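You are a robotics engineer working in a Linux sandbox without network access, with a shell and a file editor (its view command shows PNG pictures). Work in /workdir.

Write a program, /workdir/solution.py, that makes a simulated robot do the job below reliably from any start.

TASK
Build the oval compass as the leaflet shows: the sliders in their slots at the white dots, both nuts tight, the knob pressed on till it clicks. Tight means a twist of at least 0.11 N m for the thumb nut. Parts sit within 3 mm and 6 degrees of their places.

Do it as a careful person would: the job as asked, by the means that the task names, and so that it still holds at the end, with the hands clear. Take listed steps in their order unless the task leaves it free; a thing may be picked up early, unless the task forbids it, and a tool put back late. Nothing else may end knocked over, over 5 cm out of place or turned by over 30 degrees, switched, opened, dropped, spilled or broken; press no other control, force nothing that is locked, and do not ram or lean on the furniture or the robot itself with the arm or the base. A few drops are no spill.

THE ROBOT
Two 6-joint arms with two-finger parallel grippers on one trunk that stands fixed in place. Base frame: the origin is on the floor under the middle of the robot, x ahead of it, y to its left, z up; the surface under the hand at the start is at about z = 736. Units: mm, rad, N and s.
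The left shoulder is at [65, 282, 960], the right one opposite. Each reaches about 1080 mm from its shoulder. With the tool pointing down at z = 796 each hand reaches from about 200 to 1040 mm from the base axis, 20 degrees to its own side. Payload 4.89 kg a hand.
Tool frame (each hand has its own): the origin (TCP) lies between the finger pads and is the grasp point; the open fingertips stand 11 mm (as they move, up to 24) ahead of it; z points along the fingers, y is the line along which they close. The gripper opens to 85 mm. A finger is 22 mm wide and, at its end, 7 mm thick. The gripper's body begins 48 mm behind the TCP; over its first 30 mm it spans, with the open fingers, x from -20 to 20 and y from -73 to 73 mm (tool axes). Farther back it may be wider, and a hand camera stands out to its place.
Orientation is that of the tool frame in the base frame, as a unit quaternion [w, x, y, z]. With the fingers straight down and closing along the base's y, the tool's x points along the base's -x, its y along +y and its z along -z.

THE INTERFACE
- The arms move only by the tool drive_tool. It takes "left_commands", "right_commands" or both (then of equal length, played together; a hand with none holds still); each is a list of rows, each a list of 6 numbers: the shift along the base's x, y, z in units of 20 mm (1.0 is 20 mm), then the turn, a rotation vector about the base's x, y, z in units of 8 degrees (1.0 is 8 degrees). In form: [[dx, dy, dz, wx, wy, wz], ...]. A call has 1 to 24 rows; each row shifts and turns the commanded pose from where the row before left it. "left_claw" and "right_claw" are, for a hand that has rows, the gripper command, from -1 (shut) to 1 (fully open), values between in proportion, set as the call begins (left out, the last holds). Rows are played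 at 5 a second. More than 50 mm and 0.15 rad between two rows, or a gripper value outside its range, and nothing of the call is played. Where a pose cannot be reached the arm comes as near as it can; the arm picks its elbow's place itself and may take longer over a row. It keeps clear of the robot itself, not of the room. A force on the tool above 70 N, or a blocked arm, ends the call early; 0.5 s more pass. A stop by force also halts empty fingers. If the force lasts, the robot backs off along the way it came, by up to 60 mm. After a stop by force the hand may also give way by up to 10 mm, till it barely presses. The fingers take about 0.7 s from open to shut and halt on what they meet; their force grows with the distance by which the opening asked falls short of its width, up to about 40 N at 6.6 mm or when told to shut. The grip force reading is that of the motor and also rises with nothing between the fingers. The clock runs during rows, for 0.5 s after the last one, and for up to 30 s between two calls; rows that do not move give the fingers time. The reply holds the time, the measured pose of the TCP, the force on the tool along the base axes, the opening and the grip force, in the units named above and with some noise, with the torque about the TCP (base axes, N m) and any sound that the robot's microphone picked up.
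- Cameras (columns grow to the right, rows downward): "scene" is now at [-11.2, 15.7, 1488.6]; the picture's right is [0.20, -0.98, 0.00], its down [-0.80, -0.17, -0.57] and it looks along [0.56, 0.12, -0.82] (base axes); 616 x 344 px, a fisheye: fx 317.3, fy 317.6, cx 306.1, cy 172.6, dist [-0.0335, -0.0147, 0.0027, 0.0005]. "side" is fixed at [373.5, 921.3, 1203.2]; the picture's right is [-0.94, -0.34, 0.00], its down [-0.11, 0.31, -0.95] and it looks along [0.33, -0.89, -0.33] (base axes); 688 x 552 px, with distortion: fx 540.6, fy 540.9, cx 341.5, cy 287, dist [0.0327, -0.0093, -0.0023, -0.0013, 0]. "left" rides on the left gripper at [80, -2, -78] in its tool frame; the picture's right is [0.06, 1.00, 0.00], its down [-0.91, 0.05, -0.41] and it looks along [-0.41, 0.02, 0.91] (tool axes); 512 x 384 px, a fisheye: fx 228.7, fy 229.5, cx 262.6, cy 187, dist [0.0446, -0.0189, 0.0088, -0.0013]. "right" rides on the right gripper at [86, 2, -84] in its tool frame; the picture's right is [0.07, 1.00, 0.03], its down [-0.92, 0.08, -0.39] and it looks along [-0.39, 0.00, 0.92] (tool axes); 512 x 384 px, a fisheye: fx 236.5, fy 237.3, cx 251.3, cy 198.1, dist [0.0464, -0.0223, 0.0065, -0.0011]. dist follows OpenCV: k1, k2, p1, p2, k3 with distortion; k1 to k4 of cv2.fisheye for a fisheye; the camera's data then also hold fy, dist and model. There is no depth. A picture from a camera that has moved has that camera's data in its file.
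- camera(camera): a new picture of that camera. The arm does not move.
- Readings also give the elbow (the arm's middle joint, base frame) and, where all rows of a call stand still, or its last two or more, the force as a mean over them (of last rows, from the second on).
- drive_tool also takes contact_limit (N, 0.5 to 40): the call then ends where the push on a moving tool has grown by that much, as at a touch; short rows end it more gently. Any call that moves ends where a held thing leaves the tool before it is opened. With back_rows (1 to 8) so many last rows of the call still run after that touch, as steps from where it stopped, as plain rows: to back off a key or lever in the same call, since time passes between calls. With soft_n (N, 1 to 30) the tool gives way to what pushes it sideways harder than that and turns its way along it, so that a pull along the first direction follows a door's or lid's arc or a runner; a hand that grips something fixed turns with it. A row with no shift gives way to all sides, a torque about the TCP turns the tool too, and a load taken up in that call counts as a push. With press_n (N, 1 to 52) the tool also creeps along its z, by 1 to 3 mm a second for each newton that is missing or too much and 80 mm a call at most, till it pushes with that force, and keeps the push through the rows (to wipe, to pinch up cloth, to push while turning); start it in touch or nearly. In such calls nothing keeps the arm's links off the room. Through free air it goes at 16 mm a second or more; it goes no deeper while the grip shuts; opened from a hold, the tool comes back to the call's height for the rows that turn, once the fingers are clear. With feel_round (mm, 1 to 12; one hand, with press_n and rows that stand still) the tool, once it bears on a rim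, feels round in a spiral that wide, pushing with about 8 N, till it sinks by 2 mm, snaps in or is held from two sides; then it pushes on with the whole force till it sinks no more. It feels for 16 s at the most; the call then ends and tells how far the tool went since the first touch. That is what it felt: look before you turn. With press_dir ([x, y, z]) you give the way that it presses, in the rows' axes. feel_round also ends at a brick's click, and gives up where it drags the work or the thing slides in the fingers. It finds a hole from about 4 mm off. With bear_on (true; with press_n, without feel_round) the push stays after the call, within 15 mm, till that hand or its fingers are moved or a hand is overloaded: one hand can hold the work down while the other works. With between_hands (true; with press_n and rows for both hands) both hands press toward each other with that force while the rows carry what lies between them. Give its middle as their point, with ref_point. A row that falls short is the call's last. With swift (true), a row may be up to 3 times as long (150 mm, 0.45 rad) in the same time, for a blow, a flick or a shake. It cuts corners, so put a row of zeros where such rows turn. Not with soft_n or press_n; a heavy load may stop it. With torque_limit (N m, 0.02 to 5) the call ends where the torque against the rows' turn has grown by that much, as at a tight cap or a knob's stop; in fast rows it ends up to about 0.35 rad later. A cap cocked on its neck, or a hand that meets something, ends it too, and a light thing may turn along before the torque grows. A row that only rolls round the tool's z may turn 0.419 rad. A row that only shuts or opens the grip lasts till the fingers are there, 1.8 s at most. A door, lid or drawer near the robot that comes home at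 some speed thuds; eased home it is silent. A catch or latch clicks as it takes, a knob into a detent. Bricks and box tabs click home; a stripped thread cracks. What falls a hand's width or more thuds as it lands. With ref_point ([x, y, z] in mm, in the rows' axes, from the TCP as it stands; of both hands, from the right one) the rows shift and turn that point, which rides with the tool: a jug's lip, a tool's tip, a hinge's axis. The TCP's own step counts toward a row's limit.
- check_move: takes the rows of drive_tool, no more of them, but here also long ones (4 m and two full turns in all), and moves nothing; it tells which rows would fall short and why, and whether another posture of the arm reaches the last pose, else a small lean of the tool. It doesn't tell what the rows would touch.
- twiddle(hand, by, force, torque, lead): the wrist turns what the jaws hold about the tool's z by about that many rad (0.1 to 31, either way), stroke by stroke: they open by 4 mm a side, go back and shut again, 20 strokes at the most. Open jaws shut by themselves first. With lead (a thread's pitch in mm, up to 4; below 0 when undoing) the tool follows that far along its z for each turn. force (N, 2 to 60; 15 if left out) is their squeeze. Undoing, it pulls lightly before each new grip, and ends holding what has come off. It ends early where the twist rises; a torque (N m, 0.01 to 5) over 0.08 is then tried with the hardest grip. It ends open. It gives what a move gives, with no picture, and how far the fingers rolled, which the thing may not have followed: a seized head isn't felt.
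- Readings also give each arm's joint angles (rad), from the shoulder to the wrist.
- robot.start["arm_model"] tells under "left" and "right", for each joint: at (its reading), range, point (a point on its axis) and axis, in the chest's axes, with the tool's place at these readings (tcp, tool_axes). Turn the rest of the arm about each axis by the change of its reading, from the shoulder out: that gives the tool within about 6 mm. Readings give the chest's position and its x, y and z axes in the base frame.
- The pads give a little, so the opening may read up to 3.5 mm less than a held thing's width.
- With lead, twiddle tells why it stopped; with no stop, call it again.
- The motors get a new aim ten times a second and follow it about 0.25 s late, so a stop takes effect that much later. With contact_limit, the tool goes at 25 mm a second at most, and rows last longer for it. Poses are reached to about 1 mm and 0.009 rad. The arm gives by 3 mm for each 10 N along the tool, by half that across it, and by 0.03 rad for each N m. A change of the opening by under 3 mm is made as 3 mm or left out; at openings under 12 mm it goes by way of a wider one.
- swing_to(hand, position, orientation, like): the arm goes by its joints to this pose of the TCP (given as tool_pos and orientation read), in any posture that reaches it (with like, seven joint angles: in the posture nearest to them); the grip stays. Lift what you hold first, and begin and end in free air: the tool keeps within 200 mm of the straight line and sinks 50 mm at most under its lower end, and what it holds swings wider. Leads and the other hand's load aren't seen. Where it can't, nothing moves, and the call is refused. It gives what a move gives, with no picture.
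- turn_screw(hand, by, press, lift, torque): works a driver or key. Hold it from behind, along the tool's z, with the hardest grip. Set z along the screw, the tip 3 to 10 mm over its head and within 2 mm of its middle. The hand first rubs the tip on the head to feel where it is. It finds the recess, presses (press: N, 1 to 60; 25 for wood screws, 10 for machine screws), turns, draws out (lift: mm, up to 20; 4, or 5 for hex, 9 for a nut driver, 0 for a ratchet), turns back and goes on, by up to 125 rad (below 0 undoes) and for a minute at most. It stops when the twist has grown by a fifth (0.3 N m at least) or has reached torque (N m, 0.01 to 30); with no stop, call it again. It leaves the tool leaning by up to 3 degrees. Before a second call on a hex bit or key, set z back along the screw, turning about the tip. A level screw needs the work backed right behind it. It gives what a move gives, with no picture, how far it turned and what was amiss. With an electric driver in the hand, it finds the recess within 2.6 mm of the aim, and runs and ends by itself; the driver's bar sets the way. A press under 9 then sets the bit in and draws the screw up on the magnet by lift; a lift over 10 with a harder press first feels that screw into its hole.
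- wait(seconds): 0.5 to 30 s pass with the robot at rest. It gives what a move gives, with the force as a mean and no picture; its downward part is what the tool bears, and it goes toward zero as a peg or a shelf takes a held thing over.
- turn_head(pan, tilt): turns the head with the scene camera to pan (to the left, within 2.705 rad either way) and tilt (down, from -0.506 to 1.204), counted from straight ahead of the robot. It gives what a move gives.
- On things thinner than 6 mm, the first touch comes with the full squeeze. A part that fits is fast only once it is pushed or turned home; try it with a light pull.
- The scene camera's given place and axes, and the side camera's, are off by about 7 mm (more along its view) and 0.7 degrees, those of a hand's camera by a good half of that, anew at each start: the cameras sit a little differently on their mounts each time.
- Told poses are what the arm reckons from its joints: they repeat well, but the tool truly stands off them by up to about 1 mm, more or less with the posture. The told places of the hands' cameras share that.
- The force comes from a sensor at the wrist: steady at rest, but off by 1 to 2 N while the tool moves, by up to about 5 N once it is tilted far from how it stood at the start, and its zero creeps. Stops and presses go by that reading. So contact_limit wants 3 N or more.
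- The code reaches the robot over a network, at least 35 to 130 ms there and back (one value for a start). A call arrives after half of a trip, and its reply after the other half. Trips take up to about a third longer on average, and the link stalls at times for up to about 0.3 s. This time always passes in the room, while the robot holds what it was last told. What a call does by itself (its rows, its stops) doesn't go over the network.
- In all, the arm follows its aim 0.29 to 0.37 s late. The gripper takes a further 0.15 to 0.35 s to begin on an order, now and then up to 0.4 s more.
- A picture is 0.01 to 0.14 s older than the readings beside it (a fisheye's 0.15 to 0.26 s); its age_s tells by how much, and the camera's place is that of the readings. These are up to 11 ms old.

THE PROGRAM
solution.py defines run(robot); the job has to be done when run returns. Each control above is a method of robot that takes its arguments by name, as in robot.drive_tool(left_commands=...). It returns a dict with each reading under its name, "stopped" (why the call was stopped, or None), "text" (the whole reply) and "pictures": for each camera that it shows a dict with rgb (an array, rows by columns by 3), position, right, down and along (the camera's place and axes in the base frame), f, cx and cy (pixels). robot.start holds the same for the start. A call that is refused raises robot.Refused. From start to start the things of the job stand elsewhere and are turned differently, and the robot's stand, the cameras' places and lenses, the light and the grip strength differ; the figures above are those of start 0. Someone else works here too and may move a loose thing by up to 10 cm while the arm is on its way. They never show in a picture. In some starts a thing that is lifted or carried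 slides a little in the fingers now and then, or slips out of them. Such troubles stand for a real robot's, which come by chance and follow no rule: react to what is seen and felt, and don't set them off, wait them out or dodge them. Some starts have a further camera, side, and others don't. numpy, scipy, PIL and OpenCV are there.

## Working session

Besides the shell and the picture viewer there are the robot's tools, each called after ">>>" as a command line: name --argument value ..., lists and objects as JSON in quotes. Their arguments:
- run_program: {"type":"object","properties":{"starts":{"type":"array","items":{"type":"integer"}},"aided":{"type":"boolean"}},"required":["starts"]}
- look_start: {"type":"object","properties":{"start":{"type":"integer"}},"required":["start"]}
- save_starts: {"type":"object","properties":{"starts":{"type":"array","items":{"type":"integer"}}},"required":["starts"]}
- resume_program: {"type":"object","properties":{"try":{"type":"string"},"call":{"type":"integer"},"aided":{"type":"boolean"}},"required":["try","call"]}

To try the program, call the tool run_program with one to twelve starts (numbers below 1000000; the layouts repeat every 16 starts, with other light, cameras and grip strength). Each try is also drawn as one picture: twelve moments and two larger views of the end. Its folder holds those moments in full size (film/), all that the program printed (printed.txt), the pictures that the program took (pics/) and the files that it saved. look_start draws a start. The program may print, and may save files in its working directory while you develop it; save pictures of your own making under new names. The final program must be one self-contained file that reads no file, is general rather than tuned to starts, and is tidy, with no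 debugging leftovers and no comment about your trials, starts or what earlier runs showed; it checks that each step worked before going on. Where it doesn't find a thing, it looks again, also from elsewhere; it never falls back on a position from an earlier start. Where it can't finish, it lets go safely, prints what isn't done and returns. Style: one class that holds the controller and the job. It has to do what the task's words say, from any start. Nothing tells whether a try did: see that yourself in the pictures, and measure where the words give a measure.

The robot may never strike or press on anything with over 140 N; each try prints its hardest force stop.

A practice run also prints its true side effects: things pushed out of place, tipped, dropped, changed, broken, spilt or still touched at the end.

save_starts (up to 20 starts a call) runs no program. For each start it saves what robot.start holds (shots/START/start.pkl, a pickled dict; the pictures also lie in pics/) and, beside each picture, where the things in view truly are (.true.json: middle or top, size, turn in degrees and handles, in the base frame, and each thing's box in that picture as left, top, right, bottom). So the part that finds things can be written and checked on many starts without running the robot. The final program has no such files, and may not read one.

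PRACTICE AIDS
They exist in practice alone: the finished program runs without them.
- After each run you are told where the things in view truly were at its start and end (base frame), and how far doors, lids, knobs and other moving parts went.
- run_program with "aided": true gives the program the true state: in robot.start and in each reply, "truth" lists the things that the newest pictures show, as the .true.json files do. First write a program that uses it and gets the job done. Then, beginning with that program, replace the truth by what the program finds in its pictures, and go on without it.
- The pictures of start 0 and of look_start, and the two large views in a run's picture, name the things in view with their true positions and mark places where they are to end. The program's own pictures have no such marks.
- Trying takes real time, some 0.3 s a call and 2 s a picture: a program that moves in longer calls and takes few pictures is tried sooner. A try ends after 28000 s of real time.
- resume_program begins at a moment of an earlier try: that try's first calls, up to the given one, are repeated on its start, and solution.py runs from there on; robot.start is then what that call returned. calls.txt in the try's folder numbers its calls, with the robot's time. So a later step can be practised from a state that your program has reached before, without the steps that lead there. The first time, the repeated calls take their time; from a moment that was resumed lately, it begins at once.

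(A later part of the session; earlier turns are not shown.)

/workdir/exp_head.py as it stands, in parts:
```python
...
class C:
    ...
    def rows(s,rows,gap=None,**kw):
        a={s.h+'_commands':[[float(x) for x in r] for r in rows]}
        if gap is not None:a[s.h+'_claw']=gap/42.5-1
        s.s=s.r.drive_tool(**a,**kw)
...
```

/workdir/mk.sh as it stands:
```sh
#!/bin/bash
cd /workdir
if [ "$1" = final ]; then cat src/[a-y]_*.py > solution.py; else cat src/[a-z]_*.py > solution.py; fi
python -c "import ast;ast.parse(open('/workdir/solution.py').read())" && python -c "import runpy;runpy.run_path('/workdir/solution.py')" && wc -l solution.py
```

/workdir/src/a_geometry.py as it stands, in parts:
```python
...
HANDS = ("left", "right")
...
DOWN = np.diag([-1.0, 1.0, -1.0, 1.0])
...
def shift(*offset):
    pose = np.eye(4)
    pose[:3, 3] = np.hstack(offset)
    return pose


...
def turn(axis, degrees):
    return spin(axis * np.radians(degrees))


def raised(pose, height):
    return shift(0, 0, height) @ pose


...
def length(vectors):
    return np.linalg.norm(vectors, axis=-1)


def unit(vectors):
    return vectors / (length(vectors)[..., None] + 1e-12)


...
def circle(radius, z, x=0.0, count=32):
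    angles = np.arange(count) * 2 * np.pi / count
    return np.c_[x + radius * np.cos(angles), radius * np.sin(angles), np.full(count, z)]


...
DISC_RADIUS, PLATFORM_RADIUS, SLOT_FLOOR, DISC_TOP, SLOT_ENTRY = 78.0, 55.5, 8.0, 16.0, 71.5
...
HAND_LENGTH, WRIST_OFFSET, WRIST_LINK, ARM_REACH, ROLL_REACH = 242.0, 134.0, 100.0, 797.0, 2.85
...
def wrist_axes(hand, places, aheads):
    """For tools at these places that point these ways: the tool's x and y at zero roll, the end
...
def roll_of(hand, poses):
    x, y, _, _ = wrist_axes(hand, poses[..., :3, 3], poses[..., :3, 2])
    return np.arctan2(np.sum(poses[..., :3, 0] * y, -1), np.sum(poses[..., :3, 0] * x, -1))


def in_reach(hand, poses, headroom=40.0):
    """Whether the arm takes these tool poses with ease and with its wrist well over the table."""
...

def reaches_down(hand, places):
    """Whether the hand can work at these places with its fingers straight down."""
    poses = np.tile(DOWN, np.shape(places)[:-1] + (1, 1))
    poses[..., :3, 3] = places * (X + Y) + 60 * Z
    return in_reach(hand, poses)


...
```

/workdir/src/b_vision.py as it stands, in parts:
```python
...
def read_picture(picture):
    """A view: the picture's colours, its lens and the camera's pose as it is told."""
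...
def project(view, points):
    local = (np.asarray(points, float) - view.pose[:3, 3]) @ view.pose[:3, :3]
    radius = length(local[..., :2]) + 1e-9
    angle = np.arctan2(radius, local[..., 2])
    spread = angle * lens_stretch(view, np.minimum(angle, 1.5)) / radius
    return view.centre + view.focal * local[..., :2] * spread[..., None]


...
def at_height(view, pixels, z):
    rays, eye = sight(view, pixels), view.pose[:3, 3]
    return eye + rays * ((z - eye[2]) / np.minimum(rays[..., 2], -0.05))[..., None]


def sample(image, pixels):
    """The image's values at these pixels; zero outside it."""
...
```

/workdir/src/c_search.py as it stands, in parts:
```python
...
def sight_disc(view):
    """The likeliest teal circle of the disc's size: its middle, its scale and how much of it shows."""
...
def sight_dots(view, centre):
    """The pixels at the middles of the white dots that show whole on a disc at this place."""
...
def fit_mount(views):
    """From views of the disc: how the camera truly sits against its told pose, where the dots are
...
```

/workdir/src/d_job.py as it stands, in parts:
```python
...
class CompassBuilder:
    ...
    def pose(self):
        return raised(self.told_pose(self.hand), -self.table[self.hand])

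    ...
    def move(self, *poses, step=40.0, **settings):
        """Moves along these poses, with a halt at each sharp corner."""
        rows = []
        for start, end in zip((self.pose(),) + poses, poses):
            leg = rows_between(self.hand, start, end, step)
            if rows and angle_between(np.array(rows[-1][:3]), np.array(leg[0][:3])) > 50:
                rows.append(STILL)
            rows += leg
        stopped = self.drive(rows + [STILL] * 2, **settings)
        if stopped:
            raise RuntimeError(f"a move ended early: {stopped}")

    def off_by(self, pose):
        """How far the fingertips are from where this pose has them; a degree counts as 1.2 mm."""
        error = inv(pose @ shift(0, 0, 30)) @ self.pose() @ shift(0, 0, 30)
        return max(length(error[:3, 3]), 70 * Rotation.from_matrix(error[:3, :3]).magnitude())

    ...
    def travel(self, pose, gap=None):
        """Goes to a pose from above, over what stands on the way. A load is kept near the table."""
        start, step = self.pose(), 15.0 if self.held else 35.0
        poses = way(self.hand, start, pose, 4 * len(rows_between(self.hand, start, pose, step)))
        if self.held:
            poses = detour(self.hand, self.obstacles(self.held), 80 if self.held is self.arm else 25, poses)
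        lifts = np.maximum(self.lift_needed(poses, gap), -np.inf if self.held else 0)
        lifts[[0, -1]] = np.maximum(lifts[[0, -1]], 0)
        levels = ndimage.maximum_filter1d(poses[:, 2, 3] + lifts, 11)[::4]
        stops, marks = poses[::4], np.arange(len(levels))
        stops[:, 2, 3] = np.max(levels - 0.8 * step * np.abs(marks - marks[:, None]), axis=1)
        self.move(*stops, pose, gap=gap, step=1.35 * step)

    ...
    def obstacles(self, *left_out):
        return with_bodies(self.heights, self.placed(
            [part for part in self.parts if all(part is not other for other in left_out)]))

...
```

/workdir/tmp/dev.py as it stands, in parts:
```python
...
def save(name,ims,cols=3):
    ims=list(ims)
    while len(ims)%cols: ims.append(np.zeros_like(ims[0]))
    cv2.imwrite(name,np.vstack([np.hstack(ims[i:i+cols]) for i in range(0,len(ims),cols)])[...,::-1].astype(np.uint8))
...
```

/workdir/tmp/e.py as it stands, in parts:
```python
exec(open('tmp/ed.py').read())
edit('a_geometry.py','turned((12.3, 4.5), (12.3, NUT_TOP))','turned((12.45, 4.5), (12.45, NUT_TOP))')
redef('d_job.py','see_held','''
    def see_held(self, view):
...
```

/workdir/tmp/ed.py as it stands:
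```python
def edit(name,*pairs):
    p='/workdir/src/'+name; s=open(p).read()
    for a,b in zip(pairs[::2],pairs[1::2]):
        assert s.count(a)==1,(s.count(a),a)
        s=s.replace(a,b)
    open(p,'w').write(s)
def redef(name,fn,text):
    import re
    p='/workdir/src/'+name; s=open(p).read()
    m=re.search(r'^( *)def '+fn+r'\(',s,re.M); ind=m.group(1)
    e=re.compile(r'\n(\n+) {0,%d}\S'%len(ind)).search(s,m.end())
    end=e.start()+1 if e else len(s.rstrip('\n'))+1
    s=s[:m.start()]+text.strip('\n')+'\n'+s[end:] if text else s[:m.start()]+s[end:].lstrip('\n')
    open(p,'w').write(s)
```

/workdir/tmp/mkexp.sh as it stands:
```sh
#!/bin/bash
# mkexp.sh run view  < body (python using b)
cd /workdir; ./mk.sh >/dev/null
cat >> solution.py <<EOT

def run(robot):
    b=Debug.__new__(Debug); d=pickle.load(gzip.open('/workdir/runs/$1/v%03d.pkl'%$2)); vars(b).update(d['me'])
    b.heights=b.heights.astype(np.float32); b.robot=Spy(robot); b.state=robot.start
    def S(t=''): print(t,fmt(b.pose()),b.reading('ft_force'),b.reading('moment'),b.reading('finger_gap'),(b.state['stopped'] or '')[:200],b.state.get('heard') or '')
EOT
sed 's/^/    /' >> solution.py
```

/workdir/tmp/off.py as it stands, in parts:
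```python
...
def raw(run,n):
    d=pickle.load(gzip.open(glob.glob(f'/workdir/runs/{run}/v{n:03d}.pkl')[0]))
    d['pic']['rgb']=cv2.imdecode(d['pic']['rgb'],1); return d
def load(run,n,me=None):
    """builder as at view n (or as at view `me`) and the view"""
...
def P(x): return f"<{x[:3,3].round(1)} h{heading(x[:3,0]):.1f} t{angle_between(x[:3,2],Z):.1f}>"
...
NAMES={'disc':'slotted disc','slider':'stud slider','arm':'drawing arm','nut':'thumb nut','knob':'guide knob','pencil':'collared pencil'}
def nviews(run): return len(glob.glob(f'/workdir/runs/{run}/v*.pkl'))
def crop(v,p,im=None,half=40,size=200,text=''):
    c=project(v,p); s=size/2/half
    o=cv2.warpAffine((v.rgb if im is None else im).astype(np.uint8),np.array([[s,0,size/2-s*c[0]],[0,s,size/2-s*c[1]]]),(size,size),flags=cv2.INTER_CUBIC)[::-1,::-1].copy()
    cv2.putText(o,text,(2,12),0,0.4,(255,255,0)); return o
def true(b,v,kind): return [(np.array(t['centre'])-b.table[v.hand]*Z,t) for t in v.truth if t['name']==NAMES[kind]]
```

View /workdir/tmp/o.png

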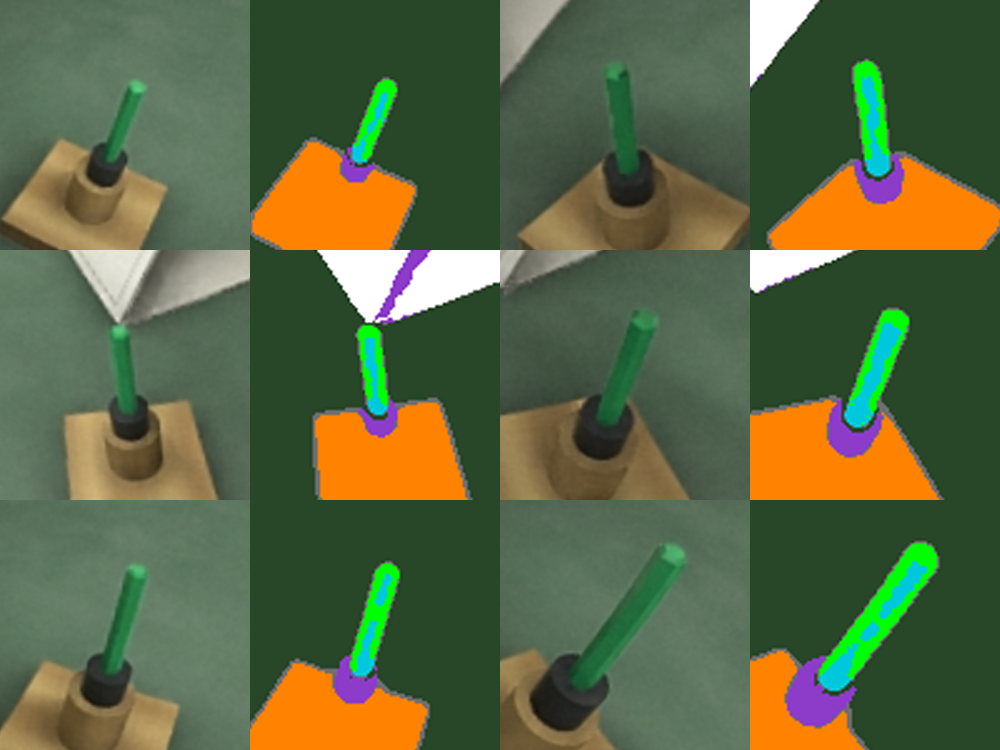

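```bash
cd /workdir; ls shots | tr '\n' ' '; ls -d runs/*/v020.pkl | cut -d/ -f2 | tr '\n' ' '; cat > tmp/t11.py <<'E'
exec(open('/workdir/tmp/off.py').read())
seen={}
for run in sorted(glob.glob('runs/02[346]*')):
    seen[run.split('start')[1]]=run[5:]
for st,run in seen.items():
    acc={}
    for n in list(range(0,10))+list(range(10,nviews(run),3)):
        d=raw(run,n); v=read_picture(d['pic']); h=d['hand']; tt=d['me']['table_tint'][h]; v.pose=v.told@d['me']['mount'][h]
        acc['table',h]=[tt]
        for t in d['truth']:
            c=np.array(t['centre'])
            if t['name']=='collared pencil': pts=np.array([c+(x,y,z) for z in(8,16,24) for x in(-3,0,3) for y in(-3,0,3)]); k='pencil'
            elif t['name']=='slotted disc': pts=c+circle(66,0); k='disc'
            else: continue
            px=project(v,pts)
            if (length(px-v.centre)>180).any() or length(c-v.pose[:3,3])>480: continue
            s=sample(v.tint,px)-tt; s=s[s[:,0]<=np.percentile(s[:,0],30 if k=='pencil' else 70)]
            if s[:,0].mean()<-0.25: acc.setdefault((k,h),[]).append(np.median(s,0))
    print(st,' | '.join(k+' '+' '.join('%.2f,%.2f'%tuple(np.median(acc[k,h],0)[:2]) for h in HANDS if (k,h) in acc) for k in('table','disc','pencil')))
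E
python tmp/t11.py
```

```text
0 1 10 11 12 13 14 15 16 160002 17 18 19 2 20 21 22 23 24 25 26 27 28 29 3 30 31 32 4 48 5 6 7 8 9 999999 019_start14 021_start0 021_start1 021_start2 021_start3 021_start4 021_start5 021_start6 021_start7 023_start0 023_start1 023_start10 023_start11 023_start12 023_start13 023_start2 023_start4 023_start6 023_start7 023_start8 023_start9 024_start0 024_start1 024_start12 024_start13 024_start2 024_start4 024_start7 024_start8 026_start34 026_start35 026_start36 026_start37 026_start38 026_start41 026_start42 026_start43 026_start46 026_start47 0 table -0.12,-0.13 -0.22,-0.12 | disc -0.91,0.04 -0.81,-0.01 | pencil -0.70,-0.57 -0.63,-0.55
1 table -0.15,-0.15 -0.17,-0.04 | disc -0.91,-0.00 -0.87,0.00 | pencil -0.81,-0.50 -0.55,-0.36
10 table -0.21,-0.21 -0.30,-0.26 | disc -0.83,0.03 -0.85,-0.01 | pencil -0.54,-0.38 -0.65,-0.48
11 table -0.26,-0.15 -0.21,-0.13 | disc -0.74,0.25 -0.59,0.22 | pencil -0.63,-0.44 -0.44,-0.42
12 table -0.30,-0.24 -0.18,-0.23 | disc -0.85,0.16 -0.65,0.11 | pencil -0.71,-0.45 -0.60,-0.50
13 table -0.23,-0.07 -0.11,-0.05 | disc -0.83,0.07 -0.69,0.09 | pencil -0.66,-0.57 -0.51,-0.41
2 table -0.10,-0.12 -0.16,-0.03 | disc -0.77,0.17 -0.81,0.21 | pencil -0.65,-0.38 -0.99,-0.49
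4 table -0.12,-0.11 -0.25,-0.21 | disc -0.83,-0.05 -0.77,0.01 | pencil -0.63,-0.57 -0.76,-0.56
6 table -0.25,-0.13 -0.18,-0.08 | disc -0.71,0.05 -0.83,0.00 | pencil -0.75,-0.43 -0.66,-0.43
7 table -0.21,-0.20 -0.08,-0.15 | disc -0.83,0.10 -0.67,0.08 | pencil -0.93,-0.54
8 table -0.24,-0.11 -0.27,-0.18 | disc -1.00,-0.03 -0.98,-0.02 | pencil -0.66,-0.56 -0.96,-0.81
9 table -0.24,-0.14 -0.22,-0.08 | disc -0.81,0.20 -0.77,0.22 | pencil -0.31,-0.27 -0.57,-0.43
34 table -0.24,-0.18 -0.33,-0.15 | disc -0.49,0.24 -0.45,0.24 | pencil -0.64,-0.59 -0.74,-0.66
35 table -0.19,-0.15 -0.27,-0.27 | disc -0.73,0.01 -0.82,0.00 | pencil -0.63,-0.39
36 table -0.22,-0.19 -0.18,-0.17 | disc -0.80,0.10 -0.73,0.07 | pencil -0.60,-0.29 -0.81,-0.36
37 table -0.29,-0.03 -0.40,-0.14 | disc -0.52,0.01 -0.79,0.03 | pencil -0.43,-0.41 -0.64,-0.54
38 table -0.17,-0.20 -0.24,-0.12 | disc -0.75,-0.02 -0.88,-0.01 | pencil -0.62,-0.64
41 table -0.22,-0.06 -0.27,-0.09 | disc -0.50,0.12 | pencil -0.67,-0.47 -0.82,-0.46
42 table -0.24,-0.06 -0.28,-0.07 | disc -0.76,0.02 -0.77,0.02 | pencil -0.51,-0.47 -0.59,-0.63
43 table -0.22,-0.17 -0.18,-0.18 | disc -0.92,0.13 -0.53,0.07 | pencil -0.38,-0.21 -0.52,-0.30
46 table -0.36,-0.13 -0.30,-0.14 | disc -0.77,0.02 -0.68,-0.01 | pencil -0.68,-0.56 -0.67,-0.66
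47 table -0.23,-0.05 -0.25,-0.18 | disc -0.80,0.09 -0.81,0.12 | pencil -0.76,-0.62
```

>>> save_starts --starts '[100,101,102,103,104,105,106,107,108,109,110,111,112,113,114,115,116,117,118,119]'

```text
shots/100: start.pkl, pics/000_scene.true.json, pics/000_right.true.json, pics/000_left.true.json, pics/000_side.true.json
shots/101: start.pkl, pics/000_scene.true.json, pics/000_right.true.json, pics/000_left.true.json, pics/000_side.true.json
shots/102: start.pkl, pics/000_scene.true.json, pics/000_right.true.json, pics/000_left.true.json, pics/000_side.true.json
shots/103: start.pkl, pics/000_scene.true.json, pics/000_right.true.json, pics/000_left.true.json, pics/000_side.true.json
shots/104: start.pkl, pics/000_scene.true.json, pics/000_right.true.json, pics/000_left.true.json, pics/000_side.true.json
shots/105: start.pkl, pics/000_scene.true.json, pics/000_right.true.json, pics/000_left.true.json, pics/000_side.true.json
shots/106: start.pkl, pics/000_scene.true.json, pics/000_right.true.json, pics/000_left.true.json, pics/000_side.true.json
shots/107: start.pkl, pics/000_scene.true.json, pics/000_right.true.json, pics/000_left.true.json, pics/000_side.true.json
shots/108: start.pkl, pics/000_scene.true.json, pics/000_right.true.json, pics/000_left.true.json, pics/000_side.true.json
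shots/109: start.pkl, pics/000_scene.true.json, pics/000_right.true.json, pics/000_left.true.json, pics/000_side.true.json
shots/110: start.pkl, pics/000_scene.true.json, pics/000_right.true.json, pics/000_left.true.json, pics/000_side.true.json
shots/111: start.pkl, pics/000_scene.true.json, pics/000_right.true.json, pics/000_left.true.json, pics/000_side.true.json
shots/112: start.pkl, pics/000_scene.true.json, pics/000_right.true.json, pics/000_left.true.json, pics/000_side.true.json
shots/113: start.pkl, pics/000_scene.true.json, pics/000_right.true.json, pics/000_left.true.json, pics/000_side.true.json
shots/114: start.pkl, pics/000_scene.true.json, pics/000_right.true.json, pics/000_left.true.json, pics/000_side.true.json
shots/115: start.pkl, pics/000_scene.true.json, pics/000_right.true.json, pics/000_left.true.json, pics/000_side.true.json
shots/116: start.pkl, pics/000_scene.true.json, pics/000_right.true.json, pics/000_left.true.json, pics/000_side.true.json
shots/117: start.pkl, pics/000_scene.true.json, pics/000_right.true.json, pics/000_left.true.json, pics/000_side.true.json
shots/118: start.pkl, pics/000_scene.true.json, pics/000_right.true.json, pics/000_left.true.json, pics/000_side.true.json
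shots/119: start.pkl, pics/000_scene.true.json, pics/000_right.true.json, pics/000_left.true.json, pics/000_side.true.json
```

```bash
cd /workdir; tmp/lg 026_start37 100 215 "fit |snap|align|see_disc|probe" 150 | grep -v "sight_part" | head -70
```

```text
100 208 drive 26 None {} <[748.2 91.9 69.1] h162.1 t179.8> F [0.0, -0.4, -0.6] M 0.01 gap 0.0 the held thing left the tool; the comm 
100 208 fit_slider (0) RAISED the slider left the fingers
102 211 recover () -> None 
106 218 measure (slider, (v39, v40), (sight(0.95 [766. 62. 14.]), sight(0.99 [765. 61. 14.]))) -> True slider <[765.2 61.6 -0.] h171.1 t0.0> ERR [0.2 
106 218 choose_grip (slider, <[723. 106.6 7.9] h-14.6 t0.0>) -> (right, grip(lean 0 cost 0.0 direct True at [0. 0. 11.5])) 
108 224 drive 11 c4 <[765.2 61.9 35.8] h171.2 t179.8> F [0.1, -0.4, 0.0] M -0.01 gap 18.0 
109 226 drive 2 0 {} <[765.2 61.9 35.7] h171.2 t179.6> F [0.2, -0.4, 0.1] M 0.0 gap 0.0 
109 226 grasp (slider, grip(lean 0 cost 0.0 direct True at [0. 0. 11.5])) RAISED the jaws did not close on the slider
109 226 fit_slider (0) RAISED the jaws did not close on the slider
111 229 recover () -> None 
115 235 measure (slider, (v41, v42), (sight(0.95 [766. 157. 14.]), sight(0.98 [766. 157. 14.]))) -> True slider <[766. 157.3 -0.] h169.2 t0.0> ERR [-1
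115 235 choose_grip (slider, <[723. 106.6 7.9] h-14.6 t0.0>) -> (left, grip(lean 0 cost 0.0 direct True at [0. 0. 11.5])) 
121 251 measure (slider, (v43, v44), (sight(0.93 [766. 156. 14.]), sight(0.99 [766. 157. 14.]))) -> True slider <[766.4 157.3 0.] h168.6 t0.0> ERR [-0
121 251 choose_grip (slider, <[723. 106.6 7.9] h-14.6 t0.0>) -> (left, grip(lean 0 cost 0.0 direct True at [0. 0. 11.5])) 
123 258 drive 11 c4 <[766.1 157.5 35.] h168.7 t179.9> F [0.3, 0.3, -0.1] M 0.03 gap 18.0 
124 260 drive 2 0 {} <[766.1 157.5 35.1] h168.3 t179.9> F [0.3, 0.3, 0.1] M 0.03 gap 5.5 
124 260 grasp (slider, grip(lean 0 cost 0.0 direct True at [0.3 -0. 11.1])) -> None 
127 264 see_held (v45) -> None slider <[736.1 115.5 44.1] h167.2 t0.6> ERR [-0. -0.5 0.4] true yaw 166.0 tilt 0
132 275 drive 13 c4 <[723.5 106.7 43.] h164.0 t179.7> F [0.0, 0.4, 1.4] M 0.0 gap 5.5 TOUCH
132 275 insert (<[723.1 106.8 43.2] h164.1 t179.5>, 7.85) -> True 
134 278 drive 2 0 {} <[722.8 106.9 43.] h164.0 t179.7> F [0.5, 0.0, -0.2] M 0.01 gap 5.5 
135 281 drive 12 c4 <[693.3 114.9 42.8] h164.0 t179.7> F [-0.2, 0.5, -0.4] M 0.02 gap 5.5 
139 288 see_slider (v46, slider, <[0. -40. 8.] h-90.0 t0.0>) -> True slider <[693.4 114.3 7.9] h-14.7 t0.0> ERR [-0.6 -0.7 1.1] true yaw 164.0 tilt 0(
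139 288 fit_slider (0) -> None 
143 294 measure (slider, (v47, v48), (sight(0.97 [535. -69. 14.]), sight(0.99 [535. -68. 14.]))) -> True slider <[535.5 -68.2 0.] h-169.5 t0.0> ERR [-
143 294 choose_grip (slider, <[672.6 192.1 7.9] h75.5 t0.0>) -> (left, grip(lean 0 cost 0.0 direct True at [0. 0. 11.5])) 
145 301 drive 11 c4 <[535. -67.9 34.9] h-169.6 t179.7> F [-1.2, 0.6, 0.3] M 0.02 gap 18.0 
146 302 drive 2 0 {} <[535. -67.8 35.] h-169.6 t179.7> F [-0.6, 0.9, 1.1] M 0.02 gap 5.5 
146 302 grasp (slider, grip(lean 0 cost 0.0 direct True at [0.4 -0. 11.])) -> None 
150 312 see_held (v49) RAISED the slider does not sit in the fingers as it was taken
150 312 fit_slider (1) RAISED the slider does not sit in the fingers as it was taken
150 312 free_spot () -> <[555. 300. 0.] h180.0 t0.0> 
152 318 drive 10 c4 <[555. 300.3 45.7] h-179.7 t179.7> F [-0.1, 0.4, 0.6] M 0.01 gap 5.2 TOUCH
154 321 put_down () -> None 
154 321 recover () -> None 
158 328 measure (slider, (v50, v51), (sight(0.91 [547. 299. 14.]), sight(0.98 [546. 300. 14.]))) -> True slider <[546.6 300.1 -0.] h165.3 t0.0> ERR [-
158 328 choose_grip (slider, <[672.7 192.1 7.9] h75.4 t0.0>) -> (left, grip(lean 0 cost 0.0 direct True at [0. 0. 11.5])) 
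160 334 drive 11 c4 <[546.7 299.8 35.2] h165.5 t179.9> F [-0.5, 0.8, 0.0] M 0.02 gap 18.0 
161 335 drive 2 0 {} <[546.6 299.8 35.2] h165.4 t179.9> F [-0.6, 0.8, 0.2] M 0.02 gap 5.5 
161 335 grasp (slider, grip(lean 0 cost 0.0 direct True at [-0.1 0. 11.2])) -> None 
164 341 see_held (v52) -> None slider <[682.8 199.9 44.3] h-106.1 t0.9> ERR [-0.2 -0.3 0.5] true yaw -105.0 tilt 0
169 352 drive 13 c4 <[673.9 192.6 43.3] h-103.1 t178.8> F [-0.3, 0.4, 1.1] M 0.03 gap 5.5 TOUCH
169 352 insert (<[673.2 192.7 43.4] h-103.2 t179.0>, 7.85) -> True 
171 355 drive 2 0 {} <[673.9 192.6 43.3] h-103.1 t178.8> F [0.0, 0.7, -0.6] M 0.01 gap 5.5 
172 359 drive 15 c4 <[663.7 154.3 43.2] h-103.1 t178.8> F [-0.2, 0.5, -0.1] M 0.01 gap 5.5 
176 366 see_slider (v53, slider, <[30. 0. 8.] h0.0 t0.0>) -> True slider <[663.2 153.3 7.9] h75.4 t0.0> ERR [-0.8 -0.7 1.1] true yaw -103.0 tilt 0(0.4
178 372 drive 11 c4 <[663.7 153.9 43.3] h165.3 t179.7> F [-0.8, 0.7, -0.1] M 0.02 gap 16.0 
179 374 drive 2 0 {} <[663.7 153.9 43.3] h165.3 t179.7> F [-0.8, 0.6, 0.1] M 0.03 gap 5.5 
179 374 grasp (slider, ns) -> None 
180 375 drive 2 c4 <[663.1 153.4 43.7] h165.3 t179.7> F [-0.9, 1.0, 0.3] M 0.01 gap 5.5 
182 378 nudge (slider, <[662.8 152.5 7.9] h75.3 t0.0>, <[0. 0. 12.] h90.0 t0.0>, 6.00) -> None 
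184 380 see_slider (v54, slider, <[30. 0. 8.] h0.0 t0.0>) -> True slider <[662.8 153.1 7.9] h75.5 t0.0> ERR [-0.2 0.1 1.1] true yaw -103.0 tilt 0(0.42
184 380 fit_slider (1) -> None 
188 388 measure (arm, (v55, v56), (sight(0.91 [891. 179. 8.]), sight(0.92 [891. 180. 8.]))) -> True arm <[892.6 178.9 -0.] h-90.3 t0.0> ERR [0.6 -0.1 
188 388 choose_grip (arm, <[649.3 170.1 16.2] h128.6 t0.0>) -> (left, grip(lean 0 cost 9.5 direct True at [63.8 0. 1.3])) 
194 417 drive 97 c4 <[895.7 116.8 23.] h89.4 t179.8> F [-1.1, 1.0, 0.8] M 0.02 gap 34.0 TOUCH
194 417 grasp (arm, grip(lean 0 cost 9.5 direct True at [63.8 0. 1.3])) RAISED the fingers met something on their way to the arm
194 417 fit_arm () RAISED the fingers met something on their way to the arm
196 420 recover () -> None 
201 424 measure (arm, (v57, v58), (sight(0.88 [892. 179. 8.]), sight(0.89 [892. 179. 8.]))) -> True arm <[891.7 178.4 0.] h-90.4 t0.0> ERR [-0.3 -0.6 
201 424 choose_grip (arm, None) -> (left, grip(lean 0 cost 9.5 direct False at [63.8 0. 1.3])) 
201 424 set_aside (arm) -> None 
203 428 see_slider (v59, slider, <[0. -40. 8.] h-90.0 t0.0>) -> True slider <[693.8 114. 7.9] h-15.0 t0.0> ERR [-0.2 -0. 1.1] true yaw 164.0 tilt 0(0.
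203 428 fit_slider (0) -> None 
205 431 see_slider (v60, slider, <[30. 0. 8.] h0.0 t0.0>) -> True slider <[662.9 153.1 7.9] h75.5 t0.0> ERR [-0.1 0.1 1.1] true yaw -103.0 tilt 0(0.41
205 431 fit_slider (1) -> None 
209 437 measure (arm, (v61, v62), (sight(0.90 [891. 179. 8.]), sight(0.90 [890. 179. 8.]))) -> True arm <[891.8 178.4 -0.] h-90.3 t0.0> ERR [-0.2 -0.6
209 437 choose_grip (arm, <[649.4 170.2 16.2] h128.4 t0.0>) -> (left, grip(lean 0 cost 9.5 direct True at [63.8 0. 1.3])) 
215 463 drive 99 c4 <[891.7 112.4 24.] h89.8 t179.7> F [-0.7, 0.3, 0.6] M 0.01 gap 34.0 
```

```bash
cd /workdir; tmp/lg 026_start37 186 222 "fit |sight|see_" 170; sed -n 187,196p runs/026_start37/calls.txt; cat > tmp/t9.py <<'E'
exec(open('/workdir/tmp/off.py').read())
b,v=load('026_start37',56)
print(P(b.pose()),roll_of('left',b.pose()),b.state['left_joint angles'])
E
python tmp/t9.py
```

```text
186 384 snap v55 left <[938.3 283.9 151.1] h179.9 t159.6>
188 388 snap v56 left <[914.5 195.3 163.6] h-179.3 t160.2>
188 388 measure (arm, (v55, v56), (sight(0.91 [891. 179. 8.]), sight(0.92 [891. 180. 8.]))) -> True arm <[892.6 178.9 -0.] h-90.3 t0.0> ERR [0.6 -0.1 0.6] true yaw -90.0 
188 388 choose_grip (arm, <[649.3 170.1 16.2] h128.6 t0.0>) -> (left, grip(lean 0 cost 9.5 direct True at [63.8 0. 1.3])) 
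194 417 drive 97 c4 <[895.7 116.8 23.] h89.4 t179.8> F [-1.1, 1.0, 0.8] M 0.02 gap 34.0 TOUCH
194 417 probe (<[892.2 115.1 25.3] h89.7 t180.0>, 3.00) -> 4.49 
194 417 grasp (arm, grip(lean 0 cost 9.5 direct True at [63.8 0. 1.3])) RAISED the fingers met something on their way to the arm
194 417 fit_arm () RAISED the fingers met something on their way to the arm
196 420 recover () -> None 
199 423 snap v57 left <[894.3 116.8 229.] h89.4 t179.8>
201 424 snap v58 left <[892.6 117.5 237.5] h89.4 t179.7>
201 424 measure (arm, (v57, v58), (sight(0.88 [892. 179. 8.]), sight(0.89 [892. 179. 8.]))) -> True arm <[891.7 178.4 0.] h-90.4 t0.0> ERR [-0.3 -0.6 0.6] true yaw -90.0 
201 424 choose_grip (arm, None) -> (left, grip(lean 0 cost 9.5 direct False at [63.8 0. 1.3])) 
201 424 set_aside (arm) -> None 
203 428 snap v59 left <[748.7 102.9 91.6] h165.8 t179.8>
203 428 fit_slider (0) -> None 
205 431 snap v60 left <[718.2 105.6 91.7] h146.9 t179.7>
205 431 fit_slider (1) -> None 
207 435 snap v61 left <[955.2 278.9 147.] h179.3 t164.1>
209 437 snap v62 left <[954.2 278.8 260.5] h179.4 t164.1>
209 437 measure (arm, (v61, v62), (sight(0.90 [891. 179. 8.]), sight(0.90 [890. 179. 8.]))) -> True arm <[891.8 178.4 -0.] h-90.3 t0.0> ERR [-0.2 -0.6 0.6] true yaw -90.0
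209 437 choose_grip (arm, <[649.4 170.2 16.2] h128.4 t0.0>) -> (left, grip(lean 0 cost 9.5 direct True at [63.8 0. 1.3])) 
215 463 drive 99 c4 <[891.7 112.4 24.] h89.8 t179.7> F [-0.7, 0.3, 0.6] M 0.01 gap 34.0 
215 463 probe (<[891.5 114.6 25.3] h89.7 t180.0>, 3.00) -> 2.57 
216 465 drive 2 0 {} <[891.7 112.4 24.] h89.8 t179.7> F [-1.0, 0.2, 0.6] M 0.02 gap 21.5 
216 465 grasp (arm, grip(lean 0 cost 9.5 direct True at [66. 0. 0.])) -> None 
220 474 snap v63 left <[626.8 183.9 79.7] h-51.8 t179.8>
187 388.3 s drive_tool
188 388.3 s camera
189 393.1 s drive_tool
190 394.1 s drive_tool
191 399.6 s drive_tool
192 405.2 s drive_tool
193 410.8 s drive_tool
194 416.6 s drive_tool
195 418.1 s drive_tool
196 419.9 s drive_tool
<[914.5 195.3 163.6] h-179.3 t160.2> -0.09351139598429416 [0.086, 0.878, 0.0, 1.04, 2.258, 1.501, 0.094]
```

```bash
cd /workdir; cat > tmp/t9.py <<'E'
exec(open('/workdir/tmp/off.py').read())
b,v=load('026_start37',56)
b.heights=raw('026_start37',57)['me']['heights'].astype(np.float32)
def mv(*poses,**k):
    for p in poses: print(P(p),in_reach(b.hand,p,0))
b.move=mv
b.travel(shift(892.2,115.1,47)@turn(Z,89.7-180)@DOWN,34)
h=b.obstacles()
im=cv2.applyColorMap(np.uint8(np.sqrt(h/320)*255),cv2.COLORMAP_TURBO)[::-1,::-1]
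cv2.imwrite('tmp/o.png',np.hstack([cv2.resize(im,(461,384),interpolation=0),v.rgb[::-1,::-1,::-1]]))
E
python tmp/t9.py
```

```text
<[914.5 195.3 163.6] h-179.3 t160.2> True
<[912.6 188.6 163.6] h172.8 t161.8> True
<[910.8 181.9 156.3] h164.9 t163.4> True
<[908.9 175.2 146.6] h157.1 t165.1> True
<[907.1 168.6 138.9] h149.5 t166.8> True
<[905.2 161.9 138.9] h141.9 t168.4> True
<[903.4 155.2 138.9] h134.4 t170.1> True
<[901.5 148.5 110.9] h127.0 t171.8> True
<[899.6 141.8 101. ] h119.6 t173.4> True
<[897.8 135.2 101. ] h112.1 t175.1> True
<[895.9 128.5  92.1] h104.7 t176.7> True
<[894.1 121.8  92.1] h97.2 t178.4> True
<[892.2 115.1  92.1] h89.7 t180.0> True
<[892.2 115.1  47. ] h89.7 t180.0> True[ WARN:0@0.334] global loadsave.cpp:1063 imwrite_ Unsupported depth image for selected encoder is fallbacked to CV_8U.
```

View /workdir/tmp/o.png

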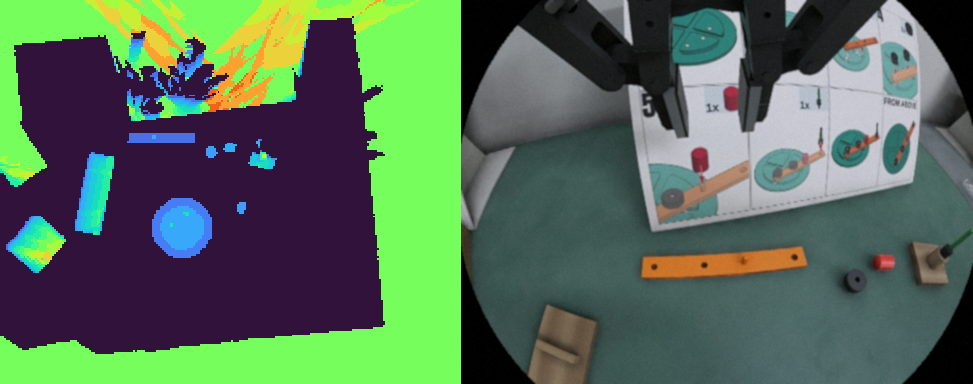

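```bash
cd /workdir; tmp/mkexp.sh 026_start37 57 <<'E'
b.state=robot.start
old=b.robot.r.drive_tool
class R:
    Refused=robot.Refused
    def drive_tool(s,**k):
        o=old(**k); rows=np.array(k['left_commands']); print(len(rows),(rows[:,2]*20).round().tolist(),o['time'],o['left_tool_pos'],o['stopped'],o['text'][:700]); return o
b.robot=R()
b.move(shift(892.2,115.1,320)@turn(Z,89.7-180)@DOWN,shift(892.2,115.1,47)@turn(Z,89.7-180)@DOWN,step=47,gap=34)
E
```

```text
(no output)
```

>>> resume_program --try "026_start37" --call 188

```text
start 37: the program ran to its end; ended at 391 s after 1 calls; force stops 0; side effects: none; picture: runs/028_start37/film.png
truly, at the start (base frame, mm): slotted disc middle [708.0, 170.0, 747.0], turned 75.0 degrees; stud slider middle [675.0, -106.0, 754.0], turned 128.0 degrees; stud slider middle [536.0, -68.0, 754.0], turned -170.0 degrees; drawing arm middle [892.0, 179.0, 748.0], turned -90.0 degrees; collared pencil middle [844.0, -90.0, 791.0], turned -107.0 degrees; thumb nut middle [852.0, 47.0, 746.0], turned 0.0 degrees; thumb nut middle [708.0, -32.0, 746.0], turned -162.0 degrees; guide knob middle [865.0, -1.0, 748.0], turned 77.0 degrees; stem cap middle [626.0, 458.0, 767.0], turned -40.0 degrees; stem cap middle [598.0, 481.0, 767.0], turned -40.0 degrees; stem cap middle [571.0, 505.0, 767.0], turned -40.0 degrees; stem cap middle [654.0, 492.0, 767.0], turned -40.0 degrees; arm rest middle [744.0, 351.0, 748.0], turned -101.0 degrees; stem cap middle [627.0, 515.0, 767.0], turned -40.0 degrees; peg block middle [612.0, 498.0, 752.0], turned -40.0 degrees; stem cap middle [599.0, 538.0, 767.0], turned -40.0 degrees
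truly, at the end (base frame, mm): slotted disc middle [656.0, 124.0, 747.0], turned 75.0 degrees; stud slider middle [694.0, 114.0, 761.0], turned 164.0 degrees; stud slider middle [663.0, 153.0, 761.0], turned -103.0 degrees; drawing arm middle [892.0, 179.0, 748.0], turned -90.0 degrees; collared pencil middle [844.0, -90.0, 791.0], turned -107.0 degrees; thumb nut middle [852.0, 47.0, 746.0], turned 0.0 degrees; thumb nut middle [708.0, -32.0, 746.0], turned -162.0 degrees; guide knob middle [865.0, -1.0, 748.0], turned 77.0 degrees; leaflet middle [1059.0, 56.0, 875.0], turned -82.0 degrees; pencil holder middle [844.0, -90.0, 757.0], turned -107.0 degrees; set case middle [698.0, -433.0, 745.0], turned -70.0 degrees; set case middle [729.0, -533.0, 745.0], turned -84.0 degrees; arm rest middle [744.0, 351.0, 748.0], turned -101.0 degrees
21 [13.0, 13.0, 13.0, 13.0, 13.0, 13.0, 13.0, 13.0, 13.0, 13.0, 13.0, 13.0, 0.0, -46.0, -46.0, -46.0, -46.0, -45.0, -46.0, 0.0, 0.0] 391.4 [893.4, 129.1, 1032.4] None time: 391.4
left_tool_pos: [893.4, 129.1, 1032.4]
left_orientation: [0.031, 0.61, 0.792, 0.009]
left_ft_force: [-0.2, 0.7, 0.0]
left_moment: [-0.1, -0.03, 0.01]
left_finger_gap: 34.0
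left_finger_force: 0.1
left_joint angles: [0.18, 1.171, 0.0, 0.028, 1.262, 1.559, -1.131]
left_elbow: [444.0, 343.0, 1125.0]
left hand out of reach, approached as far as the arm can: row 11 (row 11: joint 3 at its end (1 is at the shoulder); short by 16.0 mm and 0.14 rad)
right_tool_pos: [459.9, -538.9, 1019.7]
right_orientation: [0.0, 0.001, 1.0, 0.0]
right_ft_force: [0.2, -0.3, -0.4]
right_moment: [0.05, 0.02, -0.01]
right_finger_gap: 30.0
right_finger_force: 0.0
right_joint angles: [-0.616, -0.188, 0.0, 2.059
```

```bash
cd /workdir; python - <<'E'
exec(open('/workdir/tmp/ed.py').read())
edit('a_geometry.py','''def reaches_down(hand, places):''','''def overreach(hand, poses):
    """For each tool pose, the level step by which it lies beyond the arm's length."""
    forearm = wrist_axes(hand, poses[:, :3, 3], poses[:, :3, 2])[2]
    excess = length(forearm[:, :2]) - np.sqrt(ARM_REACH ** 2 - forearm[:, 2] ** 2)
    return unit(forearm * (X + Y)) * np.maximum(excess, 0)[:, None]


def reaches_down(hand, places):''')
edit('d_job.py','''        self.move(*stops, pose, gap=gap''','''        stops[:, :3, 3] -= overreach(self.hand, stops)
        self.move(*stops, pose, gap=gap''',
'''        if stopped:
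            raise RuntimeError(f"a move ended early: {stopped}")''','''        if stopped or poses and self.off_by(poses[-1]) > 15:
            raise RuntimeError(f"a move ended early: {stopped or 'out of reach'}")''')
E
grep -E "calibrate|RAISED|slide_disc|best_work" runs/026_start47/log.txt | sed -E 's/ +/ /g' | cut -c1-170; grep -c snap runs/026_start47/log.txt; awk '/RAISED/{exit} /snap/{s=$0} END{print s}' runs/026_start47/log.txt
```

```text
 38 76 calibrate (right) -> None [2.58 1.93 1.99] [-0.93 0.47 -0.22] table 737.84 k 0.9413 
 38 76 best_work_place () -> <[730. 25. 0.] h-59.1 t0.0> 
 53 115 slide_disc () -> None 
 53 115 best_work_place () -> <[730. 25.3 0. ] h-58.9 t0.0> 
 71 147 calibrate (right) -> None [3.04 1.77 1.91] [-1.1 0.28 -0.35] table 738.16 k 0.9400 
 71 147 best_work_place () -> <[729.6 25.2 0. ] h-58.9 t0.0> 
 91 186 calibrate (left) RAISED the views of the disc's dots do not agree
 91 186 lay_out_disc () RAISED the views of the disc's dots do not agree
 93 190 best_work_place () -> <[730. 25. 0.] h-58.9 t0.0> 
109 228 slide_disc () -> None 
109 228 best_work_place () -> <[728.3 25.5 0. ] h-63.2 t0.0> 
127 259 calibrate (right) -> None [2.64 2.01 1.83] [-0.98 0.49 -0.36] table 738.15 k 0.9412 
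127 259 best_work_place () -> <[728.1 25.5 -0. ] h-63.0 t0.0> 
147 298 calibrate (left) -> None [ 6.44 0.52 -3.24] [ 0.43 0.49 -0.62] table 738.54 k 0.9400 
147 298 best_work_place () -> <[728.6 25.7 0. ] h-63.3 t0.0> 
97
 91   186    snap v36 left <[ 789.9 -117.4  108.7] h45.4 t165.9>
```

```bash
cd /workdir; cat > tmp/t9.py <<'E'
exec(open('/workdir/tmp/off.py').read())
ims=[];vs=[]
for n in range(28,37):
    b,v=load('026_start47',n); vs.append(v)
    d=sight_disc(v); dots=sight_dots(v,d.place); im=v.rgb.astype(np.uint8).copy()
    for p in dots: cv2.circle(im,tuple(p.round().astype(int)),7,(255,0,0))
    print(n,round(d.score,2),d.place.round(),[(at_height(v,p,DISC_TOP)-d.place)[:2].round().tolist() for p in dots])
    ims.append(crop(v,d.place,im,half=100,size=240))
m,dots,a=fit_mount(vs); print(P(m),dots.round(1),a)
save('tmp/o.png',ims,5)
E
python tmp/t9.py
```

```text
28 1.07 [737.  28.   0.] [[3.0, -31.0], [-25.0, -30.0], [25.0, -18.0], [-38.0, -8.0]]
29 0.54 [797. -26.   0.] []
30 1.25 [798. -33.   0.] [[-28.0, -28.0], [-39.0, -5.0], [0.0, -31.0], [23.0, -19.0]]
31 1.01 [797. -34.   0.] [[-0.0, -31.0], [23.0, -20.0]]
32 1.23 [794. -36.   0.] [[-40.0, -5.0], [-29.0, -28.0], [-0.0, -31.0], [23.0, -19.0]]
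33 1.14 [790. -31.   0.] [[-39.0, -5.0], [-28.0, -28.0], [-0.0, -30.0], [23.0, -19.0]]
34 1.05 [788. -30.   0.] [[-39.0, -5.0], [24.0, -19.0], [-28.0, -28.0], [0.0, -31.0]]
35 1.16 [785. -25.   0.] [[23.0, -18.0], [-38.0, -4.0], [0.0, -29.0], [-27.0, -27.0]]
36 1.18 [789. -24.   0.] [[24.0, -19.0], [1.0, -31.0], [-38.0, -5.0], [-27.0, -28.0]]
<[ 11.6 148.1  72.6] h-2.0 t50.1> [] 0.13333333333333333
```

View /workdir/tmp/o.png

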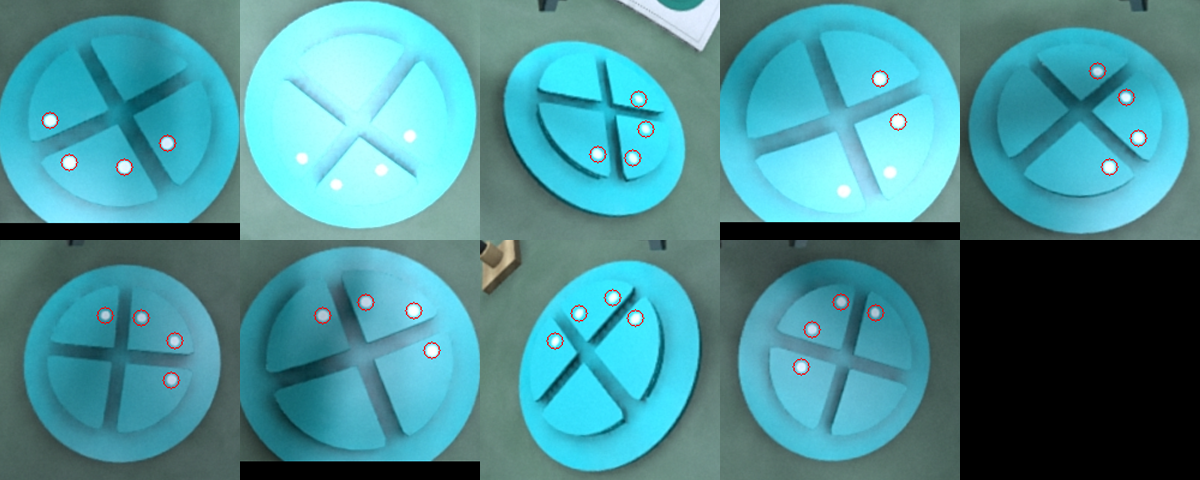

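```bash
cd /workdir; python -c "
import json;d=json.load(open('shots/100/pics/000_left.true.json'));print(str(d)[:400])"; cat > tmp/t12.py <<'E'
exec(open('/workdir/tmp/off.py').read())
acc={}
for f in sorted(glob.glob('shots/*/start.pkl')):
    st=pickle.load(open(f,'rb')); s=f.split('/')[1]
    for h in HANDS:
        v=read_picture(st['pictures'][h]); v.pose=raised(v.told,-738)
        pixels = np.dstack(np.mgrid[:384, :512][::-1])
        beneath = length(at_height(v, pixels, 0) - (650, np.clip(v.pose[1, 3],-100,100), 0)) < 190
        beneath&=(pixels[...,1]<230)&(length(pixels-v.centre)<240)
        if beneath.sum()<500: continue
        tt=np.median(v.tint[beneath],0); acc.setdefault('table',[]).append((*tt,int(s)))
        T=json.load(open(f'shots/{s}/pics/000_{h}.true.json')); T=T if isinstance(T,list) else T['things']
        for t in T:
            k=[a for a,n in NAMES.items() if n==t['name']]
            if not k or 'box' not in t: continue
            l,tp,r,bt=map(int,t['box']); c=np.array([(l+r)/2,(tp+bt)/2])
            if c[1]>235 or length(c-v.centre)>190: continue
            px=(v.tint[max(tp,0):bt+1,max(l,0):r+1]-tt).reshape(-1,3); k=k[0]
            key={'slider':px[:,0]+px[:,1]+0.3*px[:,2],'nut':px[:,0]+px[:,1]-0.3*px[:,2],'knob':px[:,0],'arm':px[:,0],'disc':-px[:,0],'pencil':-px[:,0]}[k]
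            lo={'pencil':92,'disc':50,'arm':88}.get(k,72)
            acc.setdefault(k,[]).append((*np.median(px[key>=np.percentile(key,lo)],0),int(s)))
pickle.dump(acc,open('tmp/col.pkl','wb'))
for k,a in acc.items():
    a=np.array(a); print(k,len(a))
    for name,x in (('red',a[:,0]),('blue',a[:,1]),('r-b',a[:,0]-a[:,1]),('b/r',a[:,1]/a[:,0]),('light',a[:,2])):
        print('   ',name,np.percentile(x,[0,5,50,95,100]).round(2),int(a[x.argmin(),3]),int(a[x.argmax(),3]))
E
python tmp/t12.py
```

```text
{'time_s': 0.0, 'things': [{'name': 'slotted disc', 'centre': [929.0, 183.0, 746.0], 'size': [145.0, 145.0, 15.0], 'yaw': -69.0, 'tilt': 0, 'foot_top_z': [738.0, 753.0], 'box': [149, 227, 216, 283]}, {'name': 'stud slider', 'centre': [893.0, 20.0, 752.0], 'size': [26.0, 15.0, 27.0], 'yaw': 40.0, 'tilt': 0, 'foot_top_z': [738.0, 765.0], 'box': [106, 238, 118, 252]}, {'name': 'stud slider', 'centre'
table 112
    red [-0.37 -0.32 -0.22 -0.11 -0.09] 999999 7
    blue [-0.33 -0.25 -0.13 -0.03  0.03] 15 22
    r-b [-0.34 -0.21 -0.09  0.03  0.15] 22 15
    b/r [-0.08  0.14  0.61  1.28  1.81] 22 7
    light [4.26 4.37 4.71 5.02 5.2 ] 104 109
slider 138
    red [0.11 0.14 0.18 0.27 0.3 ] 109 119
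    blue [0.01 0.03 0.1  0.19 0.23] 25 12
    r-b [-0.06  0.01  0.09  0.19  0.23] 15 101
    b/r [0.06 0.16 0.54 0.96 1.33] 25 15
    light [0.32 0.37 0.58 0.81 0.89] 112 12
arm 52
    red [0.41 0.53 0.68 0.92 1.01] 112 17
    blue [-1.1  -1.02 -0.63 -0.3  -0.22] 160002 8
    r-b [0.65 0.94 1.35 1.78 1.88] 112 160002
    b/r [-1.73 -1.47 -0.83 -0.48 -0.28] 107 8
    light [-0.16 -0.02  0.16  0.43  0.51] 107 8
nut 112
    red [0.11 0.12 0.17 0.24 0.26] 25 28
    blue [0.02 0.05 0.12 0.19 0.27] 25 12
    r-b [-0.06 -0.01  0.05  0.14  0.16] 999999 101
    b/r [0.19 0.35 0.73 1.06 1.45] 107 999999
    light [-0.84 -0.69 -0.46 -0.14  0.05] 107 16
knob 62
    red [1.01 1.09 1.32 1.57 1.6 ] 999999 11
    blue [-0.44 -0.21  0.22  0.48  0.65] 12 31
    r-b [0.82 0.88 1.11 1.5  1.86] 999999 12
    b/r [-0.32 -0.17  0.16  0.33  0.44] 14 31
    light [-0.83 -0.4  -0.16  0.11  0.12] 14 113
disc 36
    red [-1.25 -1.14 -0.74 -0.35 -0.29] 999999 110
    blue [-0.04 -0.01  0.11  0.25  0.29] 8 111
    r-b [-1.38 -1.26 -0.91 -0.5  -0.36] 999999 25
    b/r [-0.8  -0.33 -0.14  0.01  0.03] 110 8
    light [-0.13 -0.06  0.14  0.38  0.43] 6 25
pencil 2
    red [-0.48 -0.47 -0.4  -0.34 -0.33] 29 10
    blue [-0.49 -0.48 -0.36 -0.25 -0.23] 29 10
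    r-b [-0.1  -0.09 -0.04  0.01  0.01] 10 29
    b/r [0.71 0.72 0.87 1.01 1.02] 10 29
    light [-0.59 -0.58 -0.49 -0.4  -0.39] 29 10
```

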